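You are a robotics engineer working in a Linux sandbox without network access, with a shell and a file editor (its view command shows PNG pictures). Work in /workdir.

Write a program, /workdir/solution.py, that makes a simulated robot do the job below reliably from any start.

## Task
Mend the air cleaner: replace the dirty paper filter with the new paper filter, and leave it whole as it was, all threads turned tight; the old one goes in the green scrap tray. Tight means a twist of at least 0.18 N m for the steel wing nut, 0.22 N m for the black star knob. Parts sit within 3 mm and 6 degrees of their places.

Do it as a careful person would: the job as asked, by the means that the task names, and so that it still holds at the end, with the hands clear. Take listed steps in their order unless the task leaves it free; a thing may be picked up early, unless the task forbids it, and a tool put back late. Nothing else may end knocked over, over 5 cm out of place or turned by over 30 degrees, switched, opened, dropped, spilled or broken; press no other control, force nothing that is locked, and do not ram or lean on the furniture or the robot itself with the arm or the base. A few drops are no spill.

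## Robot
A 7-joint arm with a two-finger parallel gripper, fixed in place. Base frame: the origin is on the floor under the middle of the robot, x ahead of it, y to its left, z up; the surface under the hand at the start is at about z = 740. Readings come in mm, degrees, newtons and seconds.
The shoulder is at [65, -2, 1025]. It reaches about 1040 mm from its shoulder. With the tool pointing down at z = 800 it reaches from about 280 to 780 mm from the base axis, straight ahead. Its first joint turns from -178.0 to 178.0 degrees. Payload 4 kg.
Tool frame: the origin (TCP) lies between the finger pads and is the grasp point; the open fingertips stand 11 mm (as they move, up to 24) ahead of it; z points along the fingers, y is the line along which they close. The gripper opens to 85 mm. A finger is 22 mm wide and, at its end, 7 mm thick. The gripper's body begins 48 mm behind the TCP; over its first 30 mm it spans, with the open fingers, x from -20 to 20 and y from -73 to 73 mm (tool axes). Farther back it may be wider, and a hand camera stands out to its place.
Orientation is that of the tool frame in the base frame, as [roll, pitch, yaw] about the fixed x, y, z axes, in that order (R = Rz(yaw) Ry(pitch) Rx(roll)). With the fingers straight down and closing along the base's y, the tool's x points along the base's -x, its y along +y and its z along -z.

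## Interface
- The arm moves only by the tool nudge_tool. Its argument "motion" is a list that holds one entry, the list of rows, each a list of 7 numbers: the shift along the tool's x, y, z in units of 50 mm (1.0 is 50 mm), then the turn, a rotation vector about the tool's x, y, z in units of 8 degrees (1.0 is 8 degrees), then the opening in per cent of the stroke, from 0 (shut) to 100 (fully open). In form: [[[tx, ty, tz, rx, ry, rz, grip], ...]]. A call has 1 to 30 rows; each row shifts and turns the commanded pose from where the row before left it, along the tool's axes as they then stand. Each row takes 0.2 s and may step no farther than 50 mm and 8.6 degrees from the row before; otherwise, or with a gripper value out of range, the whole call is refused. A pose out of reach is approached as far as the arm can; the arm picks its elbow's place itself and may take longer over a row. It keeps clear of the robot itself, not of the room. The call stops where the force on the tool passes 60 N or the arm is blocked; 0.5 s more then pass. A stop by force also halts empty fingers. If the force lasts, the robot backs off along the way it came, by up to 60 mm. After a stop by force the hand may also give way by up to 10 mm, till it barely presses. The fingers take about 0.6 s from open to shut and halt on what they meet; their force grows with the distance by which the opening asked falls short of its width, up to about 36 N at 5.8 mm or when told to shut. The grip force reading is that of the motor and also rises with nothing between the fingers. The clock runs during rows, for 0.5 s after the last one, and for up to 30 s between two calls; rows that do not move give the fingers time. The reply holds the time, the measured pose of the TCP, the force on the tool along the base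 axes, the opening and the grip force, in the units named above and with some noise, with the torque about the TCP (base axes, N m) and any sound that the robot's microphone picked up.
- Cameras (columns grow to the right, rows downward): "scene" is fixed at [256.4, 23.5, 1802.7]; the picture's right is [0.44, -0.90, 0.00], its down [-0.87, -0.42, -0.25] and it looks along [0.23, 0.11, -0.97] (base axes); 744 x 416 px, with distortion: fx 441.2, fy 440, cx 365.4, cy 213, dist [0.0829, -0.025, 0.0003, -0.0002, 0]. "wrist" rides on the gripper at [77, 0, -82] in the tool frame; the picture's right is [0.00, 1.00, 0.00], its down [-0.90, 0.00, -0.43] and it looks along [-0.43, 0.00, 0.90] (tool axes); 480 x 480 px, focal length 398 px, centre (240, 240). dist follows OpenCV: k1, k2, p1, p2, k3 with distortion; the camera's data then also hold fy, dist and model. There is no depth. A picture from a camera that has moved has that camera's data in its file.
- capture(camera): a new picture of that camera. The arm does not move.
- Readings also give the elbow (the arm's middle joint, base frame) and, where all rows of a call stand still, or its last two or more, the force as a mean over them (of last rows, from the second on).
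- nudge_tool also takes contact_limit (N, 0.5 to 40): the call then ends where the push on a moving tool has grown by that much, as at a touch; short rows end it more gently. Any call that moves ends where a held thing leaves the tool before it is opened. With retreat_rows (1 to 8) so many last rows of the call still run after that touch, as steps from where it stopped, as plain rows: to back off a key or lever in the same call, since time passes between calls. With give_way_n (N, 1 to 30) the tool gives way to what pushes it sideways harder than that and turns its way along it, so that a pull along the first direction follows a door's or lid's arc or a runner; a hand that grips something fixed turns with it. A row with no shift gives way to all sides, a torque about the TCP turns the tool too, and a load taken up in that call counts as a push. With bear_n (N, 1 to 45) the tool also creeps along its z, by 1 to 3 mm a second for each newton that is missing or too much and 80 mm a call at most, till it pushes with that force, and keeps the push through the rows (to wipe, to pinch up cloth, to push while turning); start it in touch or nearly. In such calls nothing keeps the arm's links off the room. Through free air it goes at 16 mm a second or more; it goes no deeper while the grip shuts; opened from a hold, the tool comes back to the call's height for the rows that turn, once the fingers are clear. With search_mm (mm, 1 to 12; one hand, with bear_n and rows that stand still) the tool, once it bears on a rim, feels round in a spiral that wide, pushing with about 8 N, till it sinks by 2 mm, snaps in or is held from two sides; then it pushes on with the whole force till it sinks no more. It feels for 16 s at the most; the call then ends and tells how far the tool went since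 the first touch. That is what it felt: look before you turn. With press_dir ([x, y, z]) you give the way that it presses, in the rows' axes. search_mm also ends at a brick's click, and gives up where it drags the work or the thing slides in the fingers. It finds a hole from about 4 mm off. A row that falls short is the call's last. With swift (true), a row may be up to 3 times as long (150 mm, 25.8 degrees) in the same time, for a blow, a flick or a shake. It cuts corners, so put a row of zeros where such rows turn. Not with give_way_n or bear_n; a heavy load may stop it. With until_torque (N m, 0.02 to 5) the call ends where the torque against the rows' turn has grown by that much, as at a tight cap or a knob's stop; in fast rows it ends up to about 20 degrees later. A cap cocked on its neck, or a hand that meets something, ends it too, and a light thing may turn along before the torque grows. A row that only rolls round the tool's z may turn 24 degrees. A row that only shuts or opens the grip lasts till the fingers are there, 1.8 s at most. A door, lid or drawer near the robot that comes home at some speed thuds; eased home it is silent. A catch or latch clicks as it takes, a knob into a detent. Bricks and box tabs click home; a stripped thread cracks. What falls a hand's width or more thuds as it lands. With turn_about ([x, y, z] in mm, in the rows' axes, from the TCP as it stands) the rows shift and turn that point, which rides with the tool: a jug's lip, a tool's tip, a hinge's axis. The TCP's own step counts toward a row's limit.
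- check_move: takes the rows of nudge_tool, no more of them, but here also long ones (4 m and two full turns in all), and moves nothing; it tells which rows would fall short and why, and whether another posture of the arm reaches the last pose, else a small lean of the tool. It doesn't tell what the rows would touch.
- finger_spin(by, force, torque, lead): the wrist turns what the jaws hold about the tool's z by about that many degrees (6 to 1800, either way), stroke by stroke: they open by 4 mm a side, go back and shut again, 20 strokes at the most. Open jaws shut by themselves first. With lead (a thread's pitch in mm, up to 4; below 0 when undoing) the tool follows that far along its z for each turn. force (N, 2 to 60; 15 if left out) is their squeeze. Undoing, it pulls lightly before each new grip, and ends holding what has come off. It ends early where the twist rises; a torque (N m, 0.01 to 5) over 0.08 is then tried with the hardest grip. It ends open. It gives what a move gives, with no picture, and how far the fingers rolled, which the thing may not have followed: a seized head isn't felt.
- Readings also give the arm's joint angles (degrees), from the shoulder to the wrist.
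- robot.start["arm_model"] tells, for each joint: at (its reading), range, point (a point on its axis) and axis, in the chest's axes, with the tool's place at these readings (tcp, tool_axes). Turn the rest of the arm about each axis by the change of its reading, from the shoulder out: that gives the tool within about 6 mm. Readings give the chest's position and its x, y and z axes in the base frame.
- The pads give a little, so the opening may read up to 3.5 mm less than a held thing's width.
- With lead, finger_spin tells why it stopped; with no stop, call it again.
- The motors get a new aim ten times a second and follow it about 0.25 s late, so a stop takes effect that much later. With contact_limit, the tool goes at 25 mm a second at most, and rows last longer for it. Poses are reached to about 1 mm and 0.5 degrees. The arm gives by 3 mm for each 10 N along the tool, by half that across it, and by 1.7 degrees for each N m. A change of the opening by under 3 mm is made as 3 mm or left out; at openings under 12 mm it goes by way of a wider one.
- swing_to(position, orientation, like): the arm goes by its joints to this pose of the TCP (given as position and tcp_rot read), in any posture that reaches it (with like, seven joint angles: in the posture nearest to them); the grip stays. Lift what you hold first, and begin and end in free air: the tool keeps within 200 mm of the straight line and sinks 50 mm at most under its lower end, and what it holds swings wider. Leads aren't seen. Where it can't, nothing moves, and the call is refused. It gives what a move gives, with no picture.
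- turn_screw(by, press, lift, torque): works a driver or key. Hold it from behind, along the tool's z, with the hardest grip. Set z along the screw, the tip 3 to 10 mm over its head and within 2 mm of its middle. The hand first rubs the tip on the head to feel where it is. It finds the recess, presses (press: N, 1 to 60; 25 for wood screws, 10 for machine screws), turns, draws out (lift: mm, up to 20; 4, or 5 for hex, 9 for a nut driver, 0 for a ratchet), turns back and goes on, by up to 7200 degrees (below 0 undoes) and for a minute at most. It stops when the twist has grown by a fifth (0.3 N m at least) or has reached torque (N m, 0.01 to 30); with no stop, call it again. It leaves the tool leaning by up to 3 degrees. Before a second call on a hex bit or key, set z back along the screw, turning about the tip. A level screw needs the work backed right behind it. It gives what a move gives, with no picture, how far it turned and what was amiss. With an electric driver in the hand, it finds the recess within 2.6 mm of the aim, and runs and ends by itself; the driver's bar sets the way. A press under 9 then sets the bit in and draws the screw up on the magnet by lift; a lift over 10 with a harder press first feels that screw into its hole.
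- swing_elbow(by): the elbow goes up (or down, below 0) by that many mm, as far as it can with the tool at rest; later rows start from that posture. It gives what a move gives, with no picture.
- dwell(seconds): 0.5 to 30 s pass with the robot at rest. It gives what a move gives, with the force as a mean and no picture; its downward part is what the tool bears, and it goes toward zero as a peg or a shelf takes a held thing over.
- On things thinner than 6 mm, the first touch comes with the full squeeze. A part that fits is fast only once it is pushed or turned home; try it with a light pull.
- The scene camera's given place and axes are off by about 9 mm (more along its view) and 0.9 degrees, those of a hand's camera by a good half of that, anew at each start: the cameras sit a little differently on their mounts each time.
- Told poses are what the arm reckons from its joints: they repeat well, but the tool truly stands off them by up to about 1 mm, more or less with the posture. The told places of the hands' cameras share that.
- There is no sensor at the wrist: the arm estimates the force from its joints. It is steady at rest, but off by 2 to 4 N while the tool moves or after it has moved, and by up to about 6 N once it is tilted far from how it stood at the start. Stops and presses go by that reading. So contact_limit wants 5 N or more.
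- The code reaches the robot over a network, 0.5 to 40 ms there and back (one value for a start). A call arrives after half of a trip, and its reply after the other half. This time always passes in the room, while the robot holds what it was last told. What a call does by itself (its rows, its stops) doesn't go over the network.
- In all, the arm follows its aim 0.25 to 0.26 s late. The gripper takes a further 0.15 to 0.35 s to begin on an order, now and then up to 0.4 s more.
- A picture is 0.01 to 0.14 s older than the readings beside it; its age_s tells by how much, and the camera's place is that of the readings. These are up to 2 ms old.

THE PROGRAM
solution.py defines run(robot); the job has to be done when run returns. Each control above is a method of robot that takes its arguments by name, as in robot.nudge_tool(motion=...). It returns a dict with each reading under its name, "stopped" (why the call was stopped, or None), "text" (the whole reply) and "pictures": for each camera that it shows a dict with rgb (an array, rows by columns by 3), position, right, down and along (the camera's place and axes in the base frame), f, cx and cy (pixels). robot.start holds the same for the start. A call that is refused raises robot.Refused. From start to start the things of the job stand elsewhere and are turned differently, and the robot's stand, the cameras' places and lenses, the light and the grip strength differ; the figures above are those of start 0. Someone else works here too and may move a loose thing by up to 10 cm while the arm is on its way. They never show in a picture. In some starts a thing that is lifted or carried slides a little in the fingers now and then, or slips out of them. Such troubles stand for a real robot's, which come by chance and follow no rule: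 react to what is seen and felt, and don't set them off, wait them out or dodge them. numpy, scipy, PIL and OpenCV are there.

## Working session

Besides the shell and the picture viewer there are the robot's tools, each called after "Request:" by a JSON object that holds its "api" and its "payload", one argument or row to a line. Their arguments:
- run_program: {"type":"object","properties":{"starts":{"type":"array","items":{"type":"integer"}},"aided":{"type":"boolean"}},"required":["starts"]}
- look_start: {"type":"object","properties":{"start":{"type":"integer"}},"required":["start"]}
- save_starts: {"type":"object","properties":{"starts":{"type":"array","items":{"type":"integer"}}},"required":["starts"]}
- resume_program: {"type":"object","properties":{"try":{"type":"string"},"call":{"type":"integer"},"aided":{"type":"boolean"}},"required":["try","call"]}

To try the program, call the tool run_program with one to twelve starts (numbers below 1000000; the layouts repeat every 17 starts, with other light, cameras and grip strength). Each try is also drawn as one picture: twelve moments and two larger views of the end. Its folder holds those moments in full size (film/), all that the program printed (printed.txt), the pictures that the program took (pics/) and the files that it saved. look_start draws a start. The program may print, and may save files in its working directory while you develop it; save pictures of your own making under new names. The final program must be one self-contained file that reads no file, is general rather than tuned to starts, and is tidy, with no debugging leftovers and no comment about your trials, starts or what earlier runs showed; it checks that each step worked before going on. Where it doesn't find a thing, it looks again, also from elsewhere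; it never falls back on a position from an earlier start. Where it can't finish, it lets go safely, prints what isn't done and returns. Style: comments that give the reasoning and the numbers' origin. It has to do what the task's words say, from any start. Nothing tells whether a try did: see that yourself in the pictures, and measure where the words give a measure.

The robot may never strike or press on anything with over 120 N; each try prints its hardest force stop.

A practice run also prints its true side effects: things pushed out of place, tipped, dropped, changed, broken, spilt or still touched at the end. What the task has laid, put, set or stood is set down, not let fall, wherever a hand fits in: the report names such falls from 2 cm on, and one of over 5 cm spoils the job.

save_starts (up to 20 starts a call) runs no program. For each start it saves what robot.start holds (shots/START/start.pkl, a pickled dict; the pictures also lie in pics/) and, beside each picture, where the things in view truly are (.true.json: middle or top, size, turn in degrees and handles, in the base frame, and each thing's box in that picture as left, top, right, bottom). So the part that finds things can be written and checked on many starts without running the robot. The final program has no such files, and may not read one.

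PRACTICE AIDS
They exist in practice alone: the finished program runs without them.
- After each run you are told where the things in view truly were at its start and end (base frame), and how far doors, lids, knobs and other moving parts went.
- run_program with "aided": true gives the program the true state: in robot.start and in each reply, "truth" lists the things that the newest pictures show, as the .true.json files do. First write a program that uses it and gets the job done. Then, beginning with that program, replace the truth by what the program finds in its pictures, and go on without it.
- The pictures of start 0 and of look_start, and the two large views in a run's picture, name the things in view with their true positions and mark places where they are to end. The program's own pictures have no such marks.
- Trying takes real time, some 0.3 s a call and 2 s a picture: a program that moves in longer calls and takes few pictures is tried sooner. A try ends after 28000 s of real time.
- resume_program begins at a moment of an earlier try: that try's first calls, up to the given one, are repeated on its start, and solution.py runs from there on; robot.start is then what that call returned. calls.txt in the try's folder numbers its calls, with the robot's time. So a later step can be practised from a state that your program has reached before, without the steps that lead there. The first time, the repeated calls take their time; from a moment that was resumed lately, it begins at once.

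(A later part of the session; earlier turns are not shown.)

```bash
cd /workdir; ls dev dev/src runs | head -80; cat dev/build.sh; wc -l dev/src/*; cat dev/src/a_vision.py
```

```text
dev:
build.sh
col.py
dims.py
dims2.py
dims3.py
dims4.py
drift.py
final.py
geo.py
insp.py
lib0.py
lib1.py
logs.py
mont.py
p.json
p2.json
pic.sh
show.sh
slides.py
src
src_018
t_tmp.py
t_vis.py
tail.sh
x_foam.py
x_round.py
zoom.py

dev/src:
a_vision.py
b_parts.py
c_arm.py
d_bench.py
e_job.py
z_dev.py

runs:
002_start0
003_start0
004_start0
005_start0
006_start0
007_start0
008_start0
009_start0
010_start0
011_start0
012_start0
012_start7
013_start2
013_start5
013_start7
014_start0
014_start10
014_start2
015_start0
015_start10
015_start2
016_start0
016_start1
016_start10
016_start2
016_start5
016_start6
017_start6
018_start0
018_start1
018_start10
018_start11
018_start2
018_start3
018_start4
018_start5
018_start6
018_start7
018_start8
018_start9
019_start3
019_start7
#!/bin/bash
cd /workdir
cat dev/src/[a-e]_*.py > dev/final.py
if [ "$1" = final ]; then cp dev/final.py solution.py; else cat dev/final.py dev/src/z_dev.py > solution.py; fi
python -c "import ast;ast.parse(open('solution.py').read())" && wc -l dev/final.py
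  531 dev/src/a_vision.py
   58 dev/src/b_parts.py
  136 dev/src/c_arm.py
   83 dev/src/d_bench.py
  514 dev/src/e_job.py
   90 dev/src/z_dev.py
 1412 total
"""Replace the paper filter of the air cleaner.

The cleaner is a stack on one upright stud: paper filter, foam sleeve, retainer,
wing nut, cover, star knob. It is stripped from the top, each part being stood on a
free patch of the bench, and built up again around the new filter.

All places come from the wrist camera, by fitting the parts' outlines to the edges in
its pictures. The parts have only about 0.5 mm of play on the stud, so the camera's
mount is first calibrated on the cleaner itself, and each part is looked at again
before it is gripped, in the hand, and after it is let go. A part that is not where
it should be is searched for in every attitude and set upright, and its step begins again.

Units are mm, degrees, N and N m. Heights of parts count from the bench top. The sizes
of the parts and fingers were measured in calibrated pictures of the wrist camera.
"""
from dataclasses import dataclass
from functools import cached_property

import cv2
import numpy as np
from scipy.spatial.transform import Rotation

UP = np.array([0.0, 0.0, 1.0])
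NO_LINES = np.zeros((0, 6))


# ---------------------------------------------------------------- geometry

def rotation(vector):
    """The matrix of a rotation vector given in degrees."""
    return Rotation.from_rotvec(vector, degrees=True).as_matrix()


def tool_axes(yaw, pitch=0.0):
    """Fingers down. At yaw 0 the camera is on the -x side and the jaws close along y;
    pitch swings the fingertips away from the camera's side."""
    return rotation([0, 0, yaw]) @ rotation([0, -pitch, 0]) @ np.diag([-1.0, 1.0, -1.0])


def bearing(vector):
    return float(np.degrees(np.arctan2(vector[1], vector[0])))


def polar(radius, degrees):
    angle = np.radians(degrees)
    return np.stack([radius * np.cos(angle), radius * np.sin(angle)], -1)


def nearest(angle, period, to):
    """The one of angle + k * period that lies nearest to `to`."""
    return angle + period * round((to - angle) / period)


def unit(vectors):
    return vectors / np.maximum(np.linalg.norm(vectors, axis=-1, keepdims=True), 1e-9)


def apart(a, b):
    """Horizontal distance."""
    return float(np.hypot(a[0] - b[0], a[1] - b[1]))


def best(poses):
    return max(poses, key=lambda pose: pose.score)


def grid(reach, step):
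    """Horizontal offsets that fill a square."""
    ticks = step * np.arange(-round(reach / step), round(reach / step) + 1)
    x, y = np.meshgrid(ticks, ticks)
    return np.c_[x.ravel(), y.ravel(), np.zeros(x.size)]


def fingertip(opening):
    """How far the fingertips stand ahead of the TCP; they swing forward as they shut."""
    return float(np.interp(opening, [17, 30, 42, 55, 68, 85], [24.1, 23.6, 22.3, 20.2, 16.7, 10.9]))


# ---------------------------------------------------------------- shapes

def trace(corners, spacing=3.0):
    """Points along a polyline, each with its direction: rows of six numbers."""
    rows = []
    for a, b in zip(np.array(corners, float), np.array(corners, float)[1:]):
        count = max(1, round(np.linalg.norm(b - a) / spacing))
        rows += [[*(a + (b - a) * (i + 0.5) / count), *unit(b - a)] for i in range(count)]
    return np.array(rows)


def ring(radius, height):
    angles = np.linspace(0, 360, int(np.clip(2 * radius, 16, 56)), endpoint=False)
    return np.c_[polar(radius, angles), 0 * angles + height, polar(1, angles + 90), 0 * angles]


class Shape:
    """A body of revolution about z, with its origin in the middle of its foot.

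    profile: (radius, height) from the foot upward; rings: the circles that show as edges;
    skin: circles on the surface that has the given colour; under: the radii of further rings
    that show only from below; period: the turn after which it looks the same (0 if round).
    """
    period = 0

    def __init__(self, profile, rings, colour=None, skin=(), under=()):
        self.profile = np.array(profile, float)
        self.lines = np.vstack([NO_LINES, *(ring(*circle) for circle in rings)])
        self.under = np.vstack([NO_LINES, *(ring(radius, 0) for radius in under)])
        self.colour = colour
        self.skin = np.vstack([NO_LINES, *(ring(*circle)[::3] for circle in skin)])[:, :3]
        self.radius, self.height = self.profile.max(0)

    @cached_property
    def cloud(self):
        return np.vstack([self.lines, *(ring(*circle) for circle in self.profile)])[:, :3]

    def support(self, pose):
        """The point under the middle of the posed shape, level with its lowest point."""
        return np.array([*pose.to_base(self.height / 2 * UP)[:2], pose.to_base(self.cloud)[:, 2].min()])

    def contains(self, points):
        radius = np.interp(points[..., 2], self.profile[:, 1], self.profile[:, 0], 0, 0)
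        return np.hypot(points[..., 0], points[..., 1]) < radius - 0.3

    def seen(self, points, eye):
        """Which points the body itself does not hide."""
        steps = np.arange(1.0, 1.5 * self.height + 10, 1.5)
        rays = points[:, None] + unit(eye - points)[:, None] * steps[:, None]
        return ~self.contains(rays).any(1)

    def outline(self, eye):
        """The edges that depend on the eye: the two sides of each tall upright wall."""
        rows = [NO_LINES]
        off_axis = np.hypot(eye[0], eye[1])
        for (r, low), (r_above, high) in zip(self.profile, self.profile[1:]):
            if r == r_above and high - low > 30 and off_axis > r + 5:
                for side in (-1, 1):
                    x, y = polar(r, bearing(eye) + side * np.degrees(np.arccos(r / off_axis)))
                    rows.append(trace([(x, y, low + 3), (x, y, high - 3)], 5))
        return np.vstack(rows)

    def edges(self, eye):
        rows = np.vstack([self.lines, self.outline(eye), self.under if eye[2] < 0 else NO_LINES])
        return rows[self.seen(rows[:, :3], eye)]


class Knob(Shape):
    """Six lobes, one of them along x, from 6.3 to 19.3 mm above the foot of a round hub."""
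    period = 60

    def __init__(self):
        super().__init__([(17, 0), (17, 20)], [], "grey", [(4, 20), (10, 20), (11, 6)])

    @staticmethod
    def star(degrees):
        angle = np.radians(6 * degrees)
        return 15.1 + 2.26 * np.cos(angle) - 0.17 * np.cos(2 * angle) - 0.1 * np.cos(3 * angle)

    def contains(self, points):
        x, y, z = np.moveaxis(points, -1, 0)
        inside = np.hypot(x, y) < self.star(np.degrees(np.arctan2(y, x))) - 0.3
        return inside & (z > 6.6) & (z < 19.0)

    def outline(self, eye):
        """Black on black shows no edge, so only the silhouette counts: those stretches of the
        two rims at which either the wall or the face is turned to the eye, but not both."""
        angles = np.arange(0.0, 360.0, 4.0)
        rim = polar(self.star(angles), angles)
        along = unit(polar(self.star(angles + 0.1), angles + 0.1) - rim)
        facing = ((eye[:2] - rim) * along[:, ::-1] * [1, -1]).sum(1) > 0
        rows = np.vstack([np.c_[rim, 0 * angles + z, along, 0 * angles][facing != face_shows]
                          for z, face_shows in ((6.3, eye[2] < 6.3), (19.3, eye[2] > 19.3))])
        behind = rows[:, None, :3] - unit(eye - rows[:, :3])[:, None] * np.arange(1.0, 20.0)[:, None]
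        return rows[~self.contains(behind).any(1)]


class WingNut(Shape):
    """A conical hub with two wings, 2.8 mm thick, along x."""
    period = 180
    WING = np.array([(7.4, 10.0), (9.4, 14.6), (13.5, 16.1), (17.3, 15.1), (18.4, 12.0)])

    def __init__(self):
        super().__init__([(8.4, 0), (7.35, 9.3)], [(8.4, 0), (7.35, 9.3), (4.15, 9.3)], under=[4.15])
        self.radius, self.height = self.WING.max(0)
        crests = [trace([(end * x, side, z) for x, z in self.WING], 1.5)
                  for end in (-1, 1) for side in (-1.4, 1.4)]
        tips = [trace([(end * 18.4, -1.4, 12), (end * 18.4, 1.4, 12)], 1.4) for end in (-1, 1)]
        self.lines = np.vstack([self.lines, *crests, *tips])

    def contains(self, points):
        x, y, z = np.moveaxis(points, -1, 0)
        crest = np.interp(abs(x), self.WING[:, 0], self.WING[:, 1], 0, 0)
        return super().contains(points) | ((abs(y) < 1.2) & (z < crest - 0.3) & (z > abs(x) - 9.5))


class Cleaner(Shape):
    """The assembled cleaner: its dish and cover on a plate of 79 x 123 x 6 mm."""
    period = 180

    def __init__(self):
        super().__init__(
            [(20, 0), (21, 45.9), (40, 46), (40, 56), (36.2, 56.1), (36.2, 131.5), (33.15, 137.85),
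             (21.2, 140.8), (21.2, 152.4), (19.7, 154), (15, 154.1), (17, 174)],
            [(40, 46), (33.15, 137.85), (19.7, 154)], "red", [(28, 139.5), (35, 135), (36.2, 122)])

    def outline(self, eye):
        """Of a side of the plate that faces the eye, the lower edge is the outline."""
        corners = np.array([(1, 1), (-1, 1), (-1, -1), (1, -1), (1, 1)]) * [39.6, 61.4]
        rows = [super().outline(eye)]
        for a, b in zip(corners, corners[1:]):
            z = 0 if (eye[:2] - (a + b) / 2) @ (a + b) > 0 else 6
            rows.append(trace([(*a, z), (*b, z)], 6))
        return np.vstack(rows)


class Tray(Shape):
    """An open box whose rim is 127 x 117 mm, 35 mm up."""
    period = 180

    def __init__(self):
        super().__init__([(82, 0), (82, 35)], [(82, 35)], "green", [(20, 4), (38, 4), (54, 30)])
        sides = [[(-52, 58.5 * s, 34), (52, 58.5 * s, 34)] for s in (-1, 1)]
        sides += [[(63.5 * s, -47, 34), (63.5 * s, 47, 34)] for s in (-1, 1)]
        self.lines = np.vstack([trace(side, 6) for side in sides])

    def contains(self, points):
        return np.zeros(points.shape[:-1], bool)

    def outline(self, eye):
        return NO_LINES


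def paper_filter(colour):
    return Shape([(29.1, 0), (29.1, 3.9), (21, 4), (21.1, 51.8), (22.2, 51.9), (22.2, 54.5), (20.75, 56)],
                 [(29.1, 3.9), (22.2, 51.9), (20.75, 56), (4.5, 56)],
                 colour, [(10, 56), (17, 56), (26, 4), (20, 0)], under=[29.1, 4.5])


# ---------------------------------------------------------------- pictures

@dataclass
class Pose:
    """Where a shape stands: the middle of its foot, its turn about its own axis, and the
    tilt of that axis as a rotation vector. `score` is the share of its edges that showed."""
    foot: np.ndarray
    yaw: float = 0.0
    tilt: tuple = (0.0, 0.0, 0.0)
    score: float = 0.0

    @classmethod
    def of(cls, foot, axes, way=None):
        """From a matrix. If a bearing is given, only the lean toward that side is kept."""
        way = bearing(axes[:, 2]) if way is None else way
        lean = bearing((axes[2, 2], axes[:2, 2] @ polar(1, way)))
        tilt = np.array([*polar(lean, way + 90), 0])
        return cls(foot, bearing(rotation(tilt).T @ axes[:, 0]), tilt)

    @cached_property
    def axes(self):
        return rotation(self.tilt) @ rotation([0, 0, self.yaw])

    @property
    def lean(self):
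        return float(np.linalg.norm(self.tilt))

    def to_base(self, points):
        return points @ self.axes.T + self.foot

    def to_own(self, points):
        return (points - self.foot) @ self.axes


class Camera:
    """What is learnt about the wrist camera during a run."""

    def __init__(self):
        self.mount = np.zeros(6)    # its true shift and turn from the told place, in its own axes
        self.margin = 7.0           # how well the fingers' place in the picture is known
        self.wood = None            # the bench's chroma, against which the colour cast is taken out


class Picture:
    def __init__(self, reading, camera):
        data = reading["pictures"]["wrist"]
        self.camera = camera
        self.rgb = np.asarray(data["rgb"], np.float32)
        self.smooth = cv2.GaussianBlur(self.rgb, (0, 0), 0.8)
        self.size = np.array(self.rgb.shape[1::-1])
        self.focal, self.centre = data["f"], np.array([data["cx"], data["cy"]]) - 0.5
        self.told_eye = np.array(data["position"], float)
        self.told_axes = np.array([data["right"], data["down"], data["along"]], float).T
        self.tcp = np.array(reading["position"], float)
        self.tool = Rotation.from_euler("xyz", reading["tcp_rot"], degrees=True).as_matrix()
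        self.opening = reading["gripper_width"]
        self.covered = self.finger_mask()

    @property
    def eye(self):
        return self.told_eye + self.told_axes @ self.camera.mount[:3]

    def project(self, points):
        local = (points - self.eye) @ (self.told_axes @ rotation(self.camera.mount[3:]))
        return local[..., :2] / np.maximum(local[..., 2:], 1.0) * self.focal + self.centre

    def hull(self, points):
        mask = np.zeros(self.rgb.shape[:2], np.uint8)
        pixels = np.clip(self.project(points), -5000, 5000).astype(np.int32)
        return cv2.fillConvexPoly(mask, cv2.convexHull(pixels), 1) > 0

    def finger_mask(self):
        """Each finger as two boxes, pad and links; the picture's border counts as covered too."""
        mask = np.ones(self.rgb.shape[:2], bool)
        mask[3:-3, 3:-3] = False
        half, tip, m = self.opening / 2, fingertip(self.opening), self.camera.margin
        boxes = [((-11 - m, 11 + m), (half - m, half + 14 + m), (tip + m, tip - 40)),
                 ((-18 - m, 18 + m), (half + 5 - m, 80), (tip - 24 + m, -45))]
        for side in (-1, 1):
            for xs, ys, zs in boxes:
                corners = np.array([(x, side * y, z) for x in xs for y in ys for z in zs])
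                mask |= self.hull(corners @ self.tool.T + self.tcp)
        return mask

    def hide(self, shape, pose):
        """Count a held part as covered, with room for it to have slid."""
        cloud = pose.to_base(1.1 * shape.cloud)
        self.covered |= self.hull(np.vstack([cloud, cloud - 10 * UP]))

    def index(self, pixels):
        """Rows and columns of the pixels; what lies outside lands on the covered border."""
        whole = np.clip(np.rint(pixels), 0, self.size - 1).astype(int)
        return whole[..., 1], whole[..., 0]

    @cached_property
    def chroma(self):
        """log(red / green) and log(blue / green), which a shadow leaves nearly unchanged."""
        logs = np.log(cv2.GaussianBlur(self.rgb, (0, 0), 1.5) + 4)
        return logs[..., ::2] - logs[..., 1:2]

    @cached_property
    def colours(self):
        """Against the wood, red parts read about (1, 0), the foam (0, -1), the tray
        (-0.5, -0.05) and anything grey (-0.2, 0.18); the limits lie about half way."""
        red, blue = np.moveaxis(self.chroma - self.camera.wood, -1, 0)
        green = (red < -0.28) & (red + blue < -0.25)
        return {"red": red > 0.25,
                "yellow": (blue < -0.35) & (abs(red) < 0.25),
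                "green": green,
                "grey": (blue - red > 0.16) & (blue < 0.45) & ~green,
                "wood": (abs(blue - red) < 0.2) & (abs(blue + red) < 0.14)}

    @cached_property
    def gradient(self):
        return [cv2.Sobel(self.smooth, cv2.CV_32F, *order) / 8 for order in ((1, 0), (0, 1))]

    @cached_property
    def grain(self):
        """The slope that counts as an edge: well over the median, which is noise and wood grain."""
        return max(2.5, 2.5 * float(np.median(np.linalg.norm(self.gradient[0][::4, ::4], axis=2))))

    @cached_property
    def edge_maps(self):
        """For eight directions of the normal: how clear an edge lies within two pixels."""
        dx, dy = self.gradient
        xx, xy, yy = (dx * dx).sum(2), (dx * dy).sum(2), (dy * dy).sum(2)
        slopes = [np.sqrt(np.maximum(c * c * xx + 2 * c * s * xy + s * s * yy, 0))
                  for c, s in polar(1, np.arange(8) * 22.5).astype(np.float32)]
        maps = []
        for k in range(8):
            excess = np.maximum(slopes[k] - 1.5 * slopes[k - 4] - self.grain / 2, 0)
            clear = cv2.dilate(excess / (excess + 2 * self.grain), np.ones((3, 3), np.uint8))
            maps.append(np.where(self.covered, 0.2, cv2.GaussianBlur(clear, (0, 0), 0.8)))
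        return np.array(maps, np.float32)

    def drawn(self, shape, pose):
        """The shape's visible edge points, their pixels and their normals in the picture."""
        rows = shape.edges(pose.to_own(self.eye))
        pixels = self.project(pose.to_base(rows[:, :3]))
        along = unit(self.project(pose.to_base(rows[:, :3] + 0.1 * rows[:, 3:])) - pixels)
        return rows[:, :3], pixels, along[:, ::-1] * [-1, 1]

    def match(self, shape, pose, reach):
        """For each edge point, the best edge within `reach` pixels along its normal:
        points, edge pixels, normals, weights (0 where there is none)."""
        points, pixels, normals = self.drawn(shape, pose)
        free = ~self.covered[self.index(pixels)]
        points, pixels, normals = points[free], pixels[free], normals[free]
        if not len(points):
            return points, pixels, normals, np.zeros(0)
        steps = np.arange(-reach - 0.5, reach + 0.6, 0.5)
        probes = (pixels[:, None] + normals[:, None] * steps[:, None]).astype(np.float32)
        dx, dy = (cv2.remap(g, probes, None, cv2.INTER_CUBIC) for g in self.gradient)
        nx, ny = normals.T[:, :, None, None]
        across = np.linalg.norm(dx * nx + dy * ny, axis=2)
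        along = np.linalg.norm(dx * ny - dy * nx, axis=2)[:, 1:-1]
        before, slope, after = across[:, :-2], across[:, 1:-1], across[:, 2:]
        peak = (slope >= before) & (slope > after) & (slope > self.grain) & (slope > 1.4 * along)
        strength = peak * slope / (slope + 3 * self.grain)
        chosen = np.arange(len(points)), np.argmax(strength * np.exp(-0.5 * (steps[1:-1] / reach) ** 2), 1)
        bend = np.minimum(before - 2 * slope + after, -1e-6)[chosen]
        shift = steps[1:-1][chosen[1]] + peak[chosen] * 0.25 * (before - after)[chosen] / bend
        return points, pixels + normals * shift[:, None], normals, strength[chosen]

    def score(self, shape, pose):
        """The share of the shape's edge points that have an edge within about a pixel, less if
        the colour is wrong. Hidden points count a little, so a mere corner cannot score well."""
        weights = self.match(shape, pose, 1.0)[3]
        hidden = len(shape.edges(pose.to_own(self.eye))) - len(weights)
        share = (weights > 0).sum() / max(len(weights) + 0.3 * hidden, 1)
        return float(share * min(1.0, self.coloured(shape, pose)[0] / 0.5))

    def coloured(self, shape, pose, offsets=np.zeros((1, 3))):
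        """The share of the shape's skin that has its colour, for each offset of the pose."""
        skin = pose.to_base(shape.skin[shape.seen(shape.skin, pose.to_own(self.eye))])
        if not shape.colour or not len(skin):
            return np.ones(len(offsets))
        where = self.index(self.project(skin + offsets[:, None]))
        return np.where(self.covered[where], 0.25, self.colours[shape.colour][where]).mean(1)

    def likeness(self, shape, pose, offsets):
        """A quick, coarse score for each offset of the pose."""
        scores, colour = np.zeros(len(offsets)), self.coloured(shape, pose, offsets)
        likely = colour > 0.35
        if likely.any():
            points, _, normals = self.drawn(shape, pose)
            bins = np.rint(np.arctan2(normals[:, 1], normals[:, 0]) * 8 / np.pi).astype(int) % 8
            where = self.index(self.project(pose.to_base(points) + offsets[likely, None]))
            scores[likely] = self.edge_maps[(bins, *where)].sum(1) / max(len(bins), 1) * np.sqrt(colour[likely])
        return scores

    def search(self, shape, around, reach, yaws=None):
        """The likeliest upright poses of the shape within `reach` of a pose, best first.
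        The area is cut into tiles, within which the shape is seen from much the same side."""
        if yaws is None:
            yaws = around.yaw + np.arange(0, max(shape.period, 1), 7.5)
        half = min(reach, 25)
        step = 2.5 * np.linalg.norm(around.foot + shape.height * UP - self.eye) / self.focal
        offsets, found = grid(half, min(step, 3.0)), []
        for middle in around.foot + grid(reach - half, 2 * half):
            if (abs(self.project(middle + shape.height / 2 * UP) - self.centre) > 0.6 * self.size).any():
                continue
            for yaw in yaws:
                scores = self.likeness(shape, Pose(middle, yaw), offsets)
                if not scores.any():
                    break
                found.append(Pose(middle + offsets[np.argmax(scores)], yaw, score=scores.max()))
        return sorted(found, key=lambda pose: -pose.score)

    def refine(self, shape, pose, height=0.01, lean=0.01, sideways=5.0):
        """Fit the pose to the edges. The arguments say how far it may be off, in height, in
        tilt about the jaws' closing line (the only way a held part can tip) and sideways."""
        def posed(x):
            tilt = pose.tilt + x[4] * self.tool[:, 1]
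            return [(self, shape, Pose(pose.foot + x[:3], pose.yaw + x[3], tilt))]
        x = fit(posed, np.zeros(5), [sideways, sideways, height, 10 if shape.period else 0.01, lean])
        fitted = posed(x)[0][2]
        fitted.score = self.score(shape, fitted)
        return fitted

    def find(self, shape, around, reach, yaws=None, **freedom):
        """The best fitting pose near `around`; its score tells whether it is the real thing."""
        fits = [self.refine(shape, pose, **freedom) for pose in self.search(shape, around, reach, yaws)[:3]]
        return best([Pose(around.foot, around.yaw), *fits])


def fit(posed, start, spread, reaches=(4, 3, 2, 1.5)):
    """Robust Gauss-Newton fit of parameters x, where posed(x) lists (picture, shape, pose).
    `spread` is how far each parameter is expected to lie from `start`."""
    x, prior = np.array(start, float), 0.25 / np.square(spread)
    for reach in reaches:
        matches = [picture.match(shape, pose, reach) for picture, shape, pose in posed(x)]
        strength = np.concatenate([match[3] for match in matches])

        def misses(values):
            return np.concatenate([
                ((picture.project(pose.to_base(points)) - pixels) * normals).sum(1)
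                for (picture, _, pose), (points, pixels, normals, _) in zip(posed(values), matches)])

        first = misses(x)
        slopes = np.array([(misses(x + 0.01 * e) - first) / 0.01 for e in np.eye(len(x))]).T
        step = np.zeros(len(x))
        for _ in range(4):
            weights = strength / (1 + (2.5 * (first + slopes @ step) / reach) ** 2)
            step = -np.linalg.solve(slopes.T @ (weights[:, None] * slopes) + np.diag(prior),
                                    slopes.T @ (weights * first) + prior * (x - start))
        x = x + step
    posed(x)
    return x


def attitudes(shape, most):
    """Yaws and tilts up to a lean of `most`, so close that any edge is within 3 mm of one."""
    step = np.clip(np.degrees(6 / np.hypot(shape.radius, shape.height / 2)), 7, 20)
    for lean in np.linspace(0, most, round(most / step) + 1):
        for way in np.linspace(0, 360, max(1, round(360 * np.sin(np.radians(lean)) / step)), endpoint=False):
            for yaw in np.arange(0, max(shape.period, 1), step):
                yield yaw, (*polar(lean, way), 0.0)


def triangulate(pictures, shape, place, offsets, most):
    """The pose, in any attitude, that best fits pictures from several sides.
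    The shape's support is tried at each offset from a place."""
    found = []
    for yaw, tilt in attitudes(shape, most):
        pose = Pose(place - shape.support(Pose(np.zeros(3), yaw, tilt)), yaw, tilt)
        scores = sum(picture.likeness(shape, pose, offsets) for picture in pictures)
        found.append(Pose(pose.foot + offsets[np.argmax(scores)], yaw, tilt, scores.max()))

    def refine(pose):
        def posed(x):
            axes = rotation(x[3:]) @ pose.axes
            moved = Pose.of(pose.foot + x[:3] + (pose.axes - axes)[:, 2] * shape.height / 2, axes)
            return [(picture, shape, moved) for picture in pictures]
        fitted = posed(fit(posed, np.zeros(6), [5, 5, 5, 8, 8, 8], reaches=(6, 4, 3, 2, 1.5)))[0][2]
        # The worst view is left out, since something may stand in its way.
        fitted.score = float(np.mean(sorted(picture.score(shape, fitted) for picture in pictures)[1:]))
        return fitted

    return best(map(refine, sorted(found, key=lambda pose: -pose.score)[:8]))


def label_bearing(pictures, foot):
    """Which way the cover's white label faces, from pictures all round. The label spans
    96 degrees of the red wall, from 28 to 62 mm above the foot."""
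    angles = np.arange(0.0, 360.0, 0.5)
    wall = foot + np.array([np.c_[polar(36.2, angles), 0 * angles + z] for z in range(34, 58, 4)])
    white = np.zeros(len(angles))
    for picture in pictures:
        where = picture.index(picture.project(wall))
        in_view = ~picture.covered[where] & (np.cos(np.radians(angles - bearing(picture.eye - foot))) > 0.64)
        white += (in_view * np.where(picture.colours["red"][where], -1, 1)).sum(0)
    off_middle = abs((angles[:, None] - angles + 180) % 360 - 180)
    return float(angles[np.argmax(np.clip(51 - off_middle, 0, 6) @ white)])
```

```bash
cd /workdir; cat dev/src/b_parts.py dev/src/c_arm.py
```

```text
# ---------------------------------------------------------------- the parts

TRAY_FLOOR = 4.0
STUD_TOP = 162.6
LOWEST_HAND = STUD_TOP - 47     # over the stud: the palm is 48 mm behind the TCP
SURE = 0.55                     # parts that are there score 0.65 and more, chance fits under 0.4


@dataclass(eq=False)
class Part:
    name: str
    shape: Shape
    seat: float = 0.0       # height of its foot in the assembled cleaner
    hold: float = 0.0       # height of the TCP over its foot when it is gripped
    width: float = 0.0      # what the gripper reads on it
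    opening: float = 0.0    # the opening with which the fingers go round it
    entry: float = STUD_TOP     # height of its foot where it first meets something on the way down
    soft: bool = False
    # For the threaded parts:
    lead: float = 0.0       # the thread's pitch
    thread: float = 0.0     # height of its foot where the thread begins
    stroke: float = 0.0     # how far it is undone in one grip: a multiple of its period
    across: float = 0.0     # the hand's yaw against the part's when it is carried
    firm: float = 0.0       # what the gripper reads in the grip for torque, at the part's own yaw


CLEANER = Cleaner()
TRAY = Part("scrap tray", Tray())

# The filters and the foam are held as far down as LOWEST_HAND allows at their seats.
# The small parts are held with the fingertips just above their feet.
KNOB = Part("star knob", Knob(), seat=154, hold=28, width=29.4, opening=46,
            lead=1.0, thread=160.4, stroke=240, firm=29.4)
COVER = Part("cover", Shape(
    [(36.2, 0), (36.2, 81.5), (33.15, 87.85), (21.2, 90.8), (21.2, 102.4), (19.7, 104)],
    [(36.2, 0), (33.15, 87.85), (21.2, 90.8), (21.2, 102.4), (19.7, 104), (3.7, 104)],
    "red", [(12, 104), (28, 89.5), (36.2, 70)]), seat=50, hold=72, width=71.5, opening=85, entry=119)
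# Held by its wing tips the nut stays square and centred; for torque the pads take its hub,
# and the wings then bear on them.
NUT = Part("wing nut", WingNut(), seat=119, hold=26.3, width=36.5, opening=48,
           lead=1.25, thread=128, stroke=180, across=90, firm=14.3)
RETAINER = Part("retainer", Shape(
    [(29.1, 0), (29.1, 1.8), (13.2, 1.9), (13.2, 11.8), (12, 13)], [(29.1, 1.8), (12, 13), (4.4, 13)],
    "grey", [(8, 13), (19, 2), (25, 2), (19, 0)], under=[29.1, 4.4]), seat=106, hold=28, width=25.3, opening=46)
FOAM = Part("foam sleeve", Shape(
    [(29.3, 0), (29.3, 49.9), (28.4, 51)], [(29.3, 0.8), (28.4, 51), (24.1, 51)],
    "yellow", [(26.3, 51), (29.3, 40), (29.3, 20)], under=[24.1]),
    seat=54, hold=62.5, width=56, opening=76, entry=106, soft=True)
DIRTY = Part("dirty filter", paper_filter(None), seat=50, hold=67, width=43.7, opening=64)
NEW = Part("new filter", paper_filter("red"), seat=50, hold=67, width=43.4, opening=64)

# The foam is only nipped, by 6 mm, so that it stays round enough to go over the filter. Without
# the filter inside, it then bears barely 2 N and may creep down by a millimetre a second,
# so from the bench it is taken deeper.
FOAM_NIP = 52.5
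FOAM_DEEP_HOLD = 48.0


# ---------------------------------------------------------------- the arm

class GiveUp(Exception):
    """The job cannot go on."""


class Slipped(Exception):
    """The held part has left the fingers."""


class Arm:
    """Moves in base coordinates. The rows of nudge_tool are steps from the commanded pose,
    so that pose is kept here: `position`, `axes`, and the same as `yaw` and `pitch`."""
    STROKE = 85.3
    TOOL_LENGTH = 309.5     # wrist to TCP
    REACH = 726             # shoulder to wrist with the elbow still a little bent (735 straight)

    def __init__(self, robot):
        self.robot, self.reading = robot, robot.start
        self.shoulder = np.array(robot.start["chest position"]) + [60, 0, 0]
        self.opening = robot.start["gripper_width"]
        self.held = None            # the width of what the fingers hold
        self.position, self.axes, self.yaw, self.pitch = self.tcp, self.tool, 0.0, 0.0

    @property
    def tcp(self):
        return np.array(self.reading["position"], float)

    @property
    def tool(self):
        return Rotation.from_euler("xyz", self.reading["tcp_rot"], degrees=True).as_matrix()

    @property
    def width(self):
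        return self.reading["gripper_width"]

    def easy_yaw(self, place):
        """The yaw that puts the last joint in the middle of its range: camera on the far side."""
        return bearing(place - self.shoulder[:len(place)]) - 180

    def reaches(self, position, axes):
        return np.linalg.norm(position - self.TOOL_LENGTH * axes[:, 2] - self.shoulder) < self.REACH

    def unfold(self, position, pitch):
        """Swing to a pose with the elbow up and the shoulder leaning forward. From the mirror
        posture, in which the arm may start, the first joint runs into its stop."""
        yaw = self.easy_yaw(position)
        angles = Rotation.from_matrix(tool_axes(yaw, pitch)).as_euler("xyz", degrees=True)
        self.reading = self.robot.swing_to(position=position.tolist(), orientation=angles.tolist(),
                                           like=[yaw + 180, 15, 0, 80, 0, 85 + pitch, 0])
        self.position, self.axes, self.yaw, self.pitch = position, tool_axes(yaw, pitch), yaw, pitch

    def row(self, position, yaw, pitch):
        """The row that steps to a pose. The robot rounds rows to 0.1 mm and 0.01 degrees;
        doing so here lets the next row make up for it."""
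        shift = np.round(self.axes.T @ (position - self.position), 1)
        turn = np.round(Rotation.from_matrix(self.axes.T @ tool_axes(yaw, pitch)).as_rotvec(degrees=True), 2)
        if abs(turn[2]) > 8.5:      # only a pure roll may be that long
            shift[:], turn[:2] = 0, 0
        self.position, self.axes = self.position + self.axes @ shift, self.axes @ rotation(turn)
        self.yaw, self.pitch = yaw, pitch
        return [*(shift / 50).tolist(), *(turn / 8).tolist(), 100 * self.opening / self.STROKE]

    def follow(self, poses, **limits):
        """Go through poses (position, yaw, pitch), one row each. False if the arm was stopped."""
        for first in range(0, len(poses), 30):
            origin = self.position, self.yaw, self.pitch
            self.reading = self.robot.nudge_tool(motion=[[self.row(*pose) for pose in poses[first:first + 30]]], **limits)
            stopped = self.reading["stopped"]
            if stopped:
                self.take_stock(*origin)
            if self.held and (self.width < self.held - 6 or "left the tool" in (stopped or "")):
                raise Slipped
            if stopped:
                return False
        return True

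    def take_stock(self, position, yaw, pitch):
        """After a stop the commanded pose lies on the rows' line, as far as the tool got,
        or, as the reply tells, at the measured pose."""
        measured_yaw = nearest(bearing(self.tool[:, 1]) - 90, 360, (yaw + self.yaw) / 2)
        if "row's line" in self.reading["stopped"]:
            line = unit(self.position - position)
            self.position = position + line * ((self.tcp - position) @ line)
            self.yaw = yaw if abs(yaw - self.yaw) < 1e-6 else measured_yaw
        else:
            self.position, self.yaw, pitch = self.tcp, measured_yaw, None
        if pitch == self.pitch:
            self.axes = tool_axes(self.yaw, self.pitch)
        else:
            self.axes, self.pitch = self.tool, float(np.degrees(np.arcsin(-self.tool[2, 0])))

    def move(self, position=None, yaw=None, pitch=None, stride=40.0, sweep=8.0, **limits):
        """A straight move, in rows of at most `stride` mm and `sweep` degrees (0.2 s each)."""
        here = np.array([*self.position, self.yaw, self.pitch])
        way = np.array([*(self.position if position is None else position),
                        self.yaw if yaw is None else yaw, self.pitch if pitch is None else pitch]) - here
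        count = int(np.ceil(max(np.linalg.norm(way[:3]) / stride, np.linalg.norm(way[3:]) / sweep, 0.5)))
        steps = here + way * np.arange(1, count + 1)[:, None] / count
        return self.follow([(step[:3], step[3], step[4]) for step in steps], **limits)

    def go(self, position=None, yaw=None, pitch=None, stride=40.0):
        """A move through free air, which has to arrive."""
        for _ in range(3):
            if self.move(position, yaw, pitch, stride):
                return
        raise GiveUp("the arm was stopped: " + self.reading["stopped"])

    def roll(self, yaw, sweep=13.0, **limits):
        """Turn about the upright tool's own axis. Faster rows would fling the elbow about."""
        return self.move(yaw=yaw, sweep=sweep, **limits)

    def at_height(self, z):
        return np.array([*self.position[:2], z])

    def feel(self, position, stride=1.5, force=6.0):
        """A slow move that ends at a touch. A stop comes 0.25 s late and the arm is as stiff
        as 3.3 N/mm, so 1.5 mm rows add some 6 N. True if nothing was met."""
        return self.move(position, stride=stride, contact_limit=force)

    def probe(self, position, stride):
        """As feel(), but a touch counts only if a second try ends at the same place,
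        since the force reading sometimes jumps in free air."""
        for _ in range(5):
            before = self.tcp
            if self.feel(position, stride):
                return True
            if np.linalg.norm(self.tcp - before) < 1.5:
                break
        return False

    def grip(self, opening):
        self.opening, self.held = float(min(opening, self.STROKE)), None
        self.move()
```

```bash
cd /workdir; cat dev/src/d_bench.py dev/src/z_dev.py
```

```text
# ---------------------------------------------------------------- the bench

class Bench:
    """What is known of the work place: its height, the stud, where the loose things stand,
    and a map, in 10 mm cells, of where bare wood or something unknown was seen."""
    CELL = 10

    def __init__(self, height):
        self.height = height
        self.stud = None            # the pose of the cleaner
        self.loose = {}             # part -> pose
        x, y = np.meshgrid(np.arange(150, 1100, self.CELL), np.arange(-800, 800, self.CELL))
        self.cells = np.stack([x, y], -1).astype(float)
        self.wood = np.zeros(x.shape, bool)
        self.other = np.zeros(x.shape, bool)

    def on_stud(self, height):
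        return self.stud.foot + height * UP

    def things(self, skip=None):
        """Known things as upright cylinders: x, y, radius, height. The cleaner is two of them."""
        rows = [(*self.stud.foot[:2], 74, 10), (*self.stud.foot[:2], 42, 175)]
        rows += [(*pose.foot[:2], part.shape.radius, pose.foot[2] - self.height + part.shape.height)
                 for part, pose in self.loose.items() if part is not skip]
        return np.array(rows)

    def sort_cells(self, picture):
        """The cells that a picture shows as wood, and as something that is not a known thing."""
        hidden = picture.covered.copy()
        for x, y, radius, top in self.things():
            rim = ring(radius + 8, self.height)[:, :3] + [x, y, 0]
            hidden |= picture.hull(np.vstack([rim, rim + (top + 5) * UP]))
        where = picture.index(picture.project(np.dstack([self.cells, np.full(self.wood.shape, self.height)])))
        wood = cv2.blur(picture.colours["wood"].astype(np.float32), (7, 7))[where]
        return ~hidden[where] & (wood > 0.6), ~hidden[where] & (wood < 0.3)

    def note(self, picture):
        wood, other = self.sort_cells(picture)
        self.wood |= wood
        self.other |= other

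    def obstacles(self, skip=None):
        """Known things and unknown patches as cylinders. Nothing is known of a patch's height,
        so it is taken to rise steeply from its border, as the leaning leaflet does."""
        patches = cv2.morphologyEx((self.other & ~self.wood).astype(np.uint8), cv2.MORPH_OPEN, np.ones((3, 3)))
        depth = self.CELL * cv2.distanceTransform(patches, cv2.DIST_L2, 3)
        near = (depth > 0) & (depth < 140)
        unknown = np.c_[self.cells[near], np.full(near.sum(), 7.0), 20 + 1.6 * depth[near]]
        return np.vstack([self.things(skip), unknown])

    def clearance(self, obstacles, position, axes, opening):
        """The least gap between the obstacles and the hand, as a set of balls in the tool frame."""
        balls = [(0, 0, -70, 38), (0, 0, -130, 50), (77, 0, -82, 28), (45, 0, -100, 25), (60, 0, -185, 50)]
        for side in (-1, 1):
            balls += [(0, side * (opening / 2 + 3), fingertip(opening) - 10, 11),
                      (0, side * (opening / 2 + 10), -15, 14), (0, side * 52, -55, 22)]
        balls = np.array(balls)
        x, y, z = (balls[:, :3] @ axes.T + position).T[:, :, None]
        beside = np.maximum(np.hypot(x - obstacles[:, 0], y - obstacles[:, 1]) - obstacles[:, 2], 0)
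        above = np.maximum(z - self.height - obstacles[:, 3], 0)
        return float((np.hypot(beside, above) - balls[:, 3:]).min())

    def free_spot(self, part, shoulder):
        """The patch of bare wood nearest to the cleaner that leaves the hand room on all sides,
        and would still be in reach if the part were pushed 10 cm outward."""
        known = self.wood.astype(np.uint8)
        for x, y, radius, _ in self.things(part):
            known |= np.linalg.norm(self.cells - [x, y], axis=2) < radius + 40
        known = cv2.morphologyEx(known, cv2.MORPH_CLOSE, np.ones((3, 3)))
        room = self.CELL * cv2.distanceTransform(known, cv2.DIST_L2, 3)
        for x, y, radius, top in self.things(part):
            # Beside a tall thing the gripper's body and the camera need room, else just the fingers.
            tall = max(top, part.shape.height) > 60
            room = np.minimum(room, np.linalg.norm(self.cells - [x, y], axis=2) - radius - (25 if tall else -5))
        out = np.linalg.norm(self.cells - shoulder[:2], axis=2)
        usable = self.wood & (out > 290) & (out < 590) & (room > part.shape.radius + 25)
        if not usable.any():
            raise GiveUp(f"no free place for the {part.name}")
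        cost = np.linalg.norm(self.cells - self.stud.foot[:2], axis=2)
        cost = cost + 10 * np.maximum(part.shape.radius + 60 - room, 0)
        return np.array([*self.cells[usable][np.argmin(cost[usable])], self.height])


# ======== development logging (not part of the final program)
import pickle, traceback, functools, time as _time
LOG = dict(pics=[], fits=[], truth=[])
_depth = [0]
def _f(v, n=1): return np.round(np.asarray(v, float), n).tolist()
def _say(*a): print('  ' * _depth[0] + ' '.join(str(x) for x in a))
def _name(shape):
    for k, v in globals().items():
        if isinstance(v, Part) and v.shape is shape: return k
    return 'CLEANER'
_TRUTH = dict(KNOB='knob', COVER='cover', NUT='wing nut', RETAINER='retainer', FOAM='foam', DIRTY='dirty', NEW='new paper', TRAY='green scrap')
def _truth(p, name):
    for t in getattr(p, 'truth', None) or []:
        if _TRUTH.get(name, '?') in t['name'] and 'centre' in t: return 'T %s z%s y%s t%s' % (t['centre'][:2], t['foot_top_z'][0], t['yaw'], t['tilt'])
    return ''
def _wrap(cls, name, before=None, after=None, indent=False):
    f = getattr(cls, name)
    @functools.wraps(f)
    def g(self, *a, **k):
        if before: before(self, *a, **k)
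        _depth[0] += indent
        try: r = f(self, *a, **k)
        finally: _depth[0] -= indent
        if after: after(self, r, *a, **k)
        return r
    setattr(cls, name, g)
def _arg(a): return a.name if isinstance(a, Part) else _f(a) if isinstance(a, (np.ndarray, float)) and np.size(a) < 4 else '' if isinstance(a, (Pose, Picture, list, Shape, np.ndarray)) else a
for _n in [n for n, v in vars(Job).items() if callable(v) and n not in ('__init__', 'look', 'travel_height', 'travel', 'held_pose', 'hand_for', 'mend', 'lookout', 'let_go') and not isinstance(v, staticmethod)]:
    _wrap(Job, _n, lambda s, *a, _n=_n, **k: _say('>', _n, *[_arg(x) for x in a], 't=%.0f' % s.arm.reading['clock']),
          lambda s, r, *a, _n=_n, **k: _say('<', _n, r if isinstance(r, (bool, np.bool_)) else _f(r, 2)) if isinstance(r, (bool, np.bool_, tuple, float)) else None, True)
def _looked(job, p):
    p.n = len(LOG['pics']); r = p.raw; p.truth = r.get('truth'); LOG['job'] = job
    LOG['pics'].append({**{k: v for k, v in r.items() if k not in ('pictures', 'text')}, 'cam': {k: v for k, v in r['pictures']['wrist'].items() if k != 'rgb'},
                        'mount': job.camera.mount.copy(), 'margin': job.camera.margin,
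                        'grasp': job.grasp and (_name(job.grasp.part.shape), job.grasp.offset.copy(), job.grasp.turn, job.grasp.pitch)})
_wrap(Picture, '__init__', lambda s, r, c: setattr(s, 'raw', r))
_wrap(Job, 'look', after=_looked)
_in = [0]
def _fitted(kind):
    def after(p, r, shape, around, *a, **k):
        if kind == 'find': _in[0] -= 1
        if _in[0]: return
        nm = _name(shape); d = p.tool.T @ (r.foot - around.foot)
        LOG['fits'].append((p.n, kind, nm, (around.foot.copy(), around.yaw, np.array(around.tilt)), a, k, (r.foot.copy(), r.yaw, np.array(r.tilt), r.score), p.camera.mount.copy()))
        _say('#%d' % p.n, kind, nm, _f(r.foot), 'yaw %.1f' % r.yaw, 'dtool', _f(d, 2), 'dyaw %.1f lean %.1f' % (r.yaw - around.yaw, np.array(r.tilt) @ p.tool[:, 1]), 'S %.2f' % r.score, _truth(p, nm))
    return after
_wrap(Picture, 'find', lambda *a, **k: _in.__setitem__(0, _in[0] + 1), _fitted('find'))
_wrap(Picture, 'refine', after=_fitted('refine'))
def _heldtruth(arm):
    job = LOG.get('job')
    if not job or not job.grasp: return ''
    nm = _name(job.grasp.part.shape)
    for t in arm.reading.get('truth') or []:
        if _TRUTH[nm] in t['name'] and 'centre' in t:
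            return 'H%s t%s y%s' % (_f(arm.tool.T @ (np.array(t['centre']) - arm.tcp)), t['tilt'], t['yaw'])
    return ''
def _moved(arm, r, poses, **k):
    if arm.reading['clock'] > 2000: raise SystemError('time cap')
    x = arm.reading; e = Rotation.from_matrix(arm.tool @ arm.axes.T).as_rotvec(degrees=True)
    snd = [l for l in x['text'].split('\n') if 'sound' in l.lower() or 'hear' in l.lower()]
    _say('. %s y%.1f p%.0f' % (x['position'], arm.yaw, arm.pitch), 'e', _f(arm.tcp - arm.position), '%.1f' % e[2], 'F', x['contact_force'], 'Tz', x['wrist_torque'][2], 'w', x['gripper_width'], x['gripper_force'], 'j7 %.0f' % x['joint angles'][6], _heldtruth(arm),
         'n%d' % len(poses), *[f'{a[:2]}={b}' for a, b in k.items()], ('STOP ' + x['stopped'][8:70]) if x['stopped'] else '', *snd)
_follow = Arm.follow
def _logged_follow(arm, poses, **k):
    try: return _follow(arm, poses, **k)
    finally: _moved(arm, None, poses, **k)
Arm.follow = _logged_follow
def _alltruth(job, *a):
    _say('SLIP', [(t['name'], t['centre'], t['foot_top_z'], t['tilt']) for t in job.arm.reading.get('truth') or [] if 'centre' in t and a[0].name.split()[-1] in t['name']])
_wrap(Job, 'retrieve', before=_alltruth)
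_wrap(Job, 'inspect', before=lambda *a: _in.__setitem__(0, _in[0] + 1))
_insp = Job.inspect
def _inspect(job):
    try: return _insp(job)
    finally: _in[0] = 0; _say('#%d inspected' % (len(LOG['pics']) - 1))
Job.inspect = _inspect
_wrap(Arm, 'unfold', after=lambda s, *a: _say('unfolded', s.reading['joint angles'], s.reading['clock'], s.reading['stopped']))
_wrap(Job, 'adjust', after=lambda s, *a, **k: _say('mount', _f(s.camera.mount, 2), 'stud', _f(s.bench.stud.foot, 2), '%.1f' % s.bench.stud.yaw, 'wood', _f(s.camera.wood, 2)))
_run = run
def run(robot):
    try: _run(robot)
    except Exception: print(traceback.format_exc())
    finally:
        job = LOG.pop('job', None)
        if job: LOG.update(wood=job.camera.wood, mount=job.camera.mount, map=(job.bench.wood, job.bench.other), stud=job.bench.stud and job.bench.stud.foot)
        pickle.dump(LOG, open('log.pkl', 'wb'))
        print(' ' * 2000)
        print('END', job and job.arm.reading['clock'])
```

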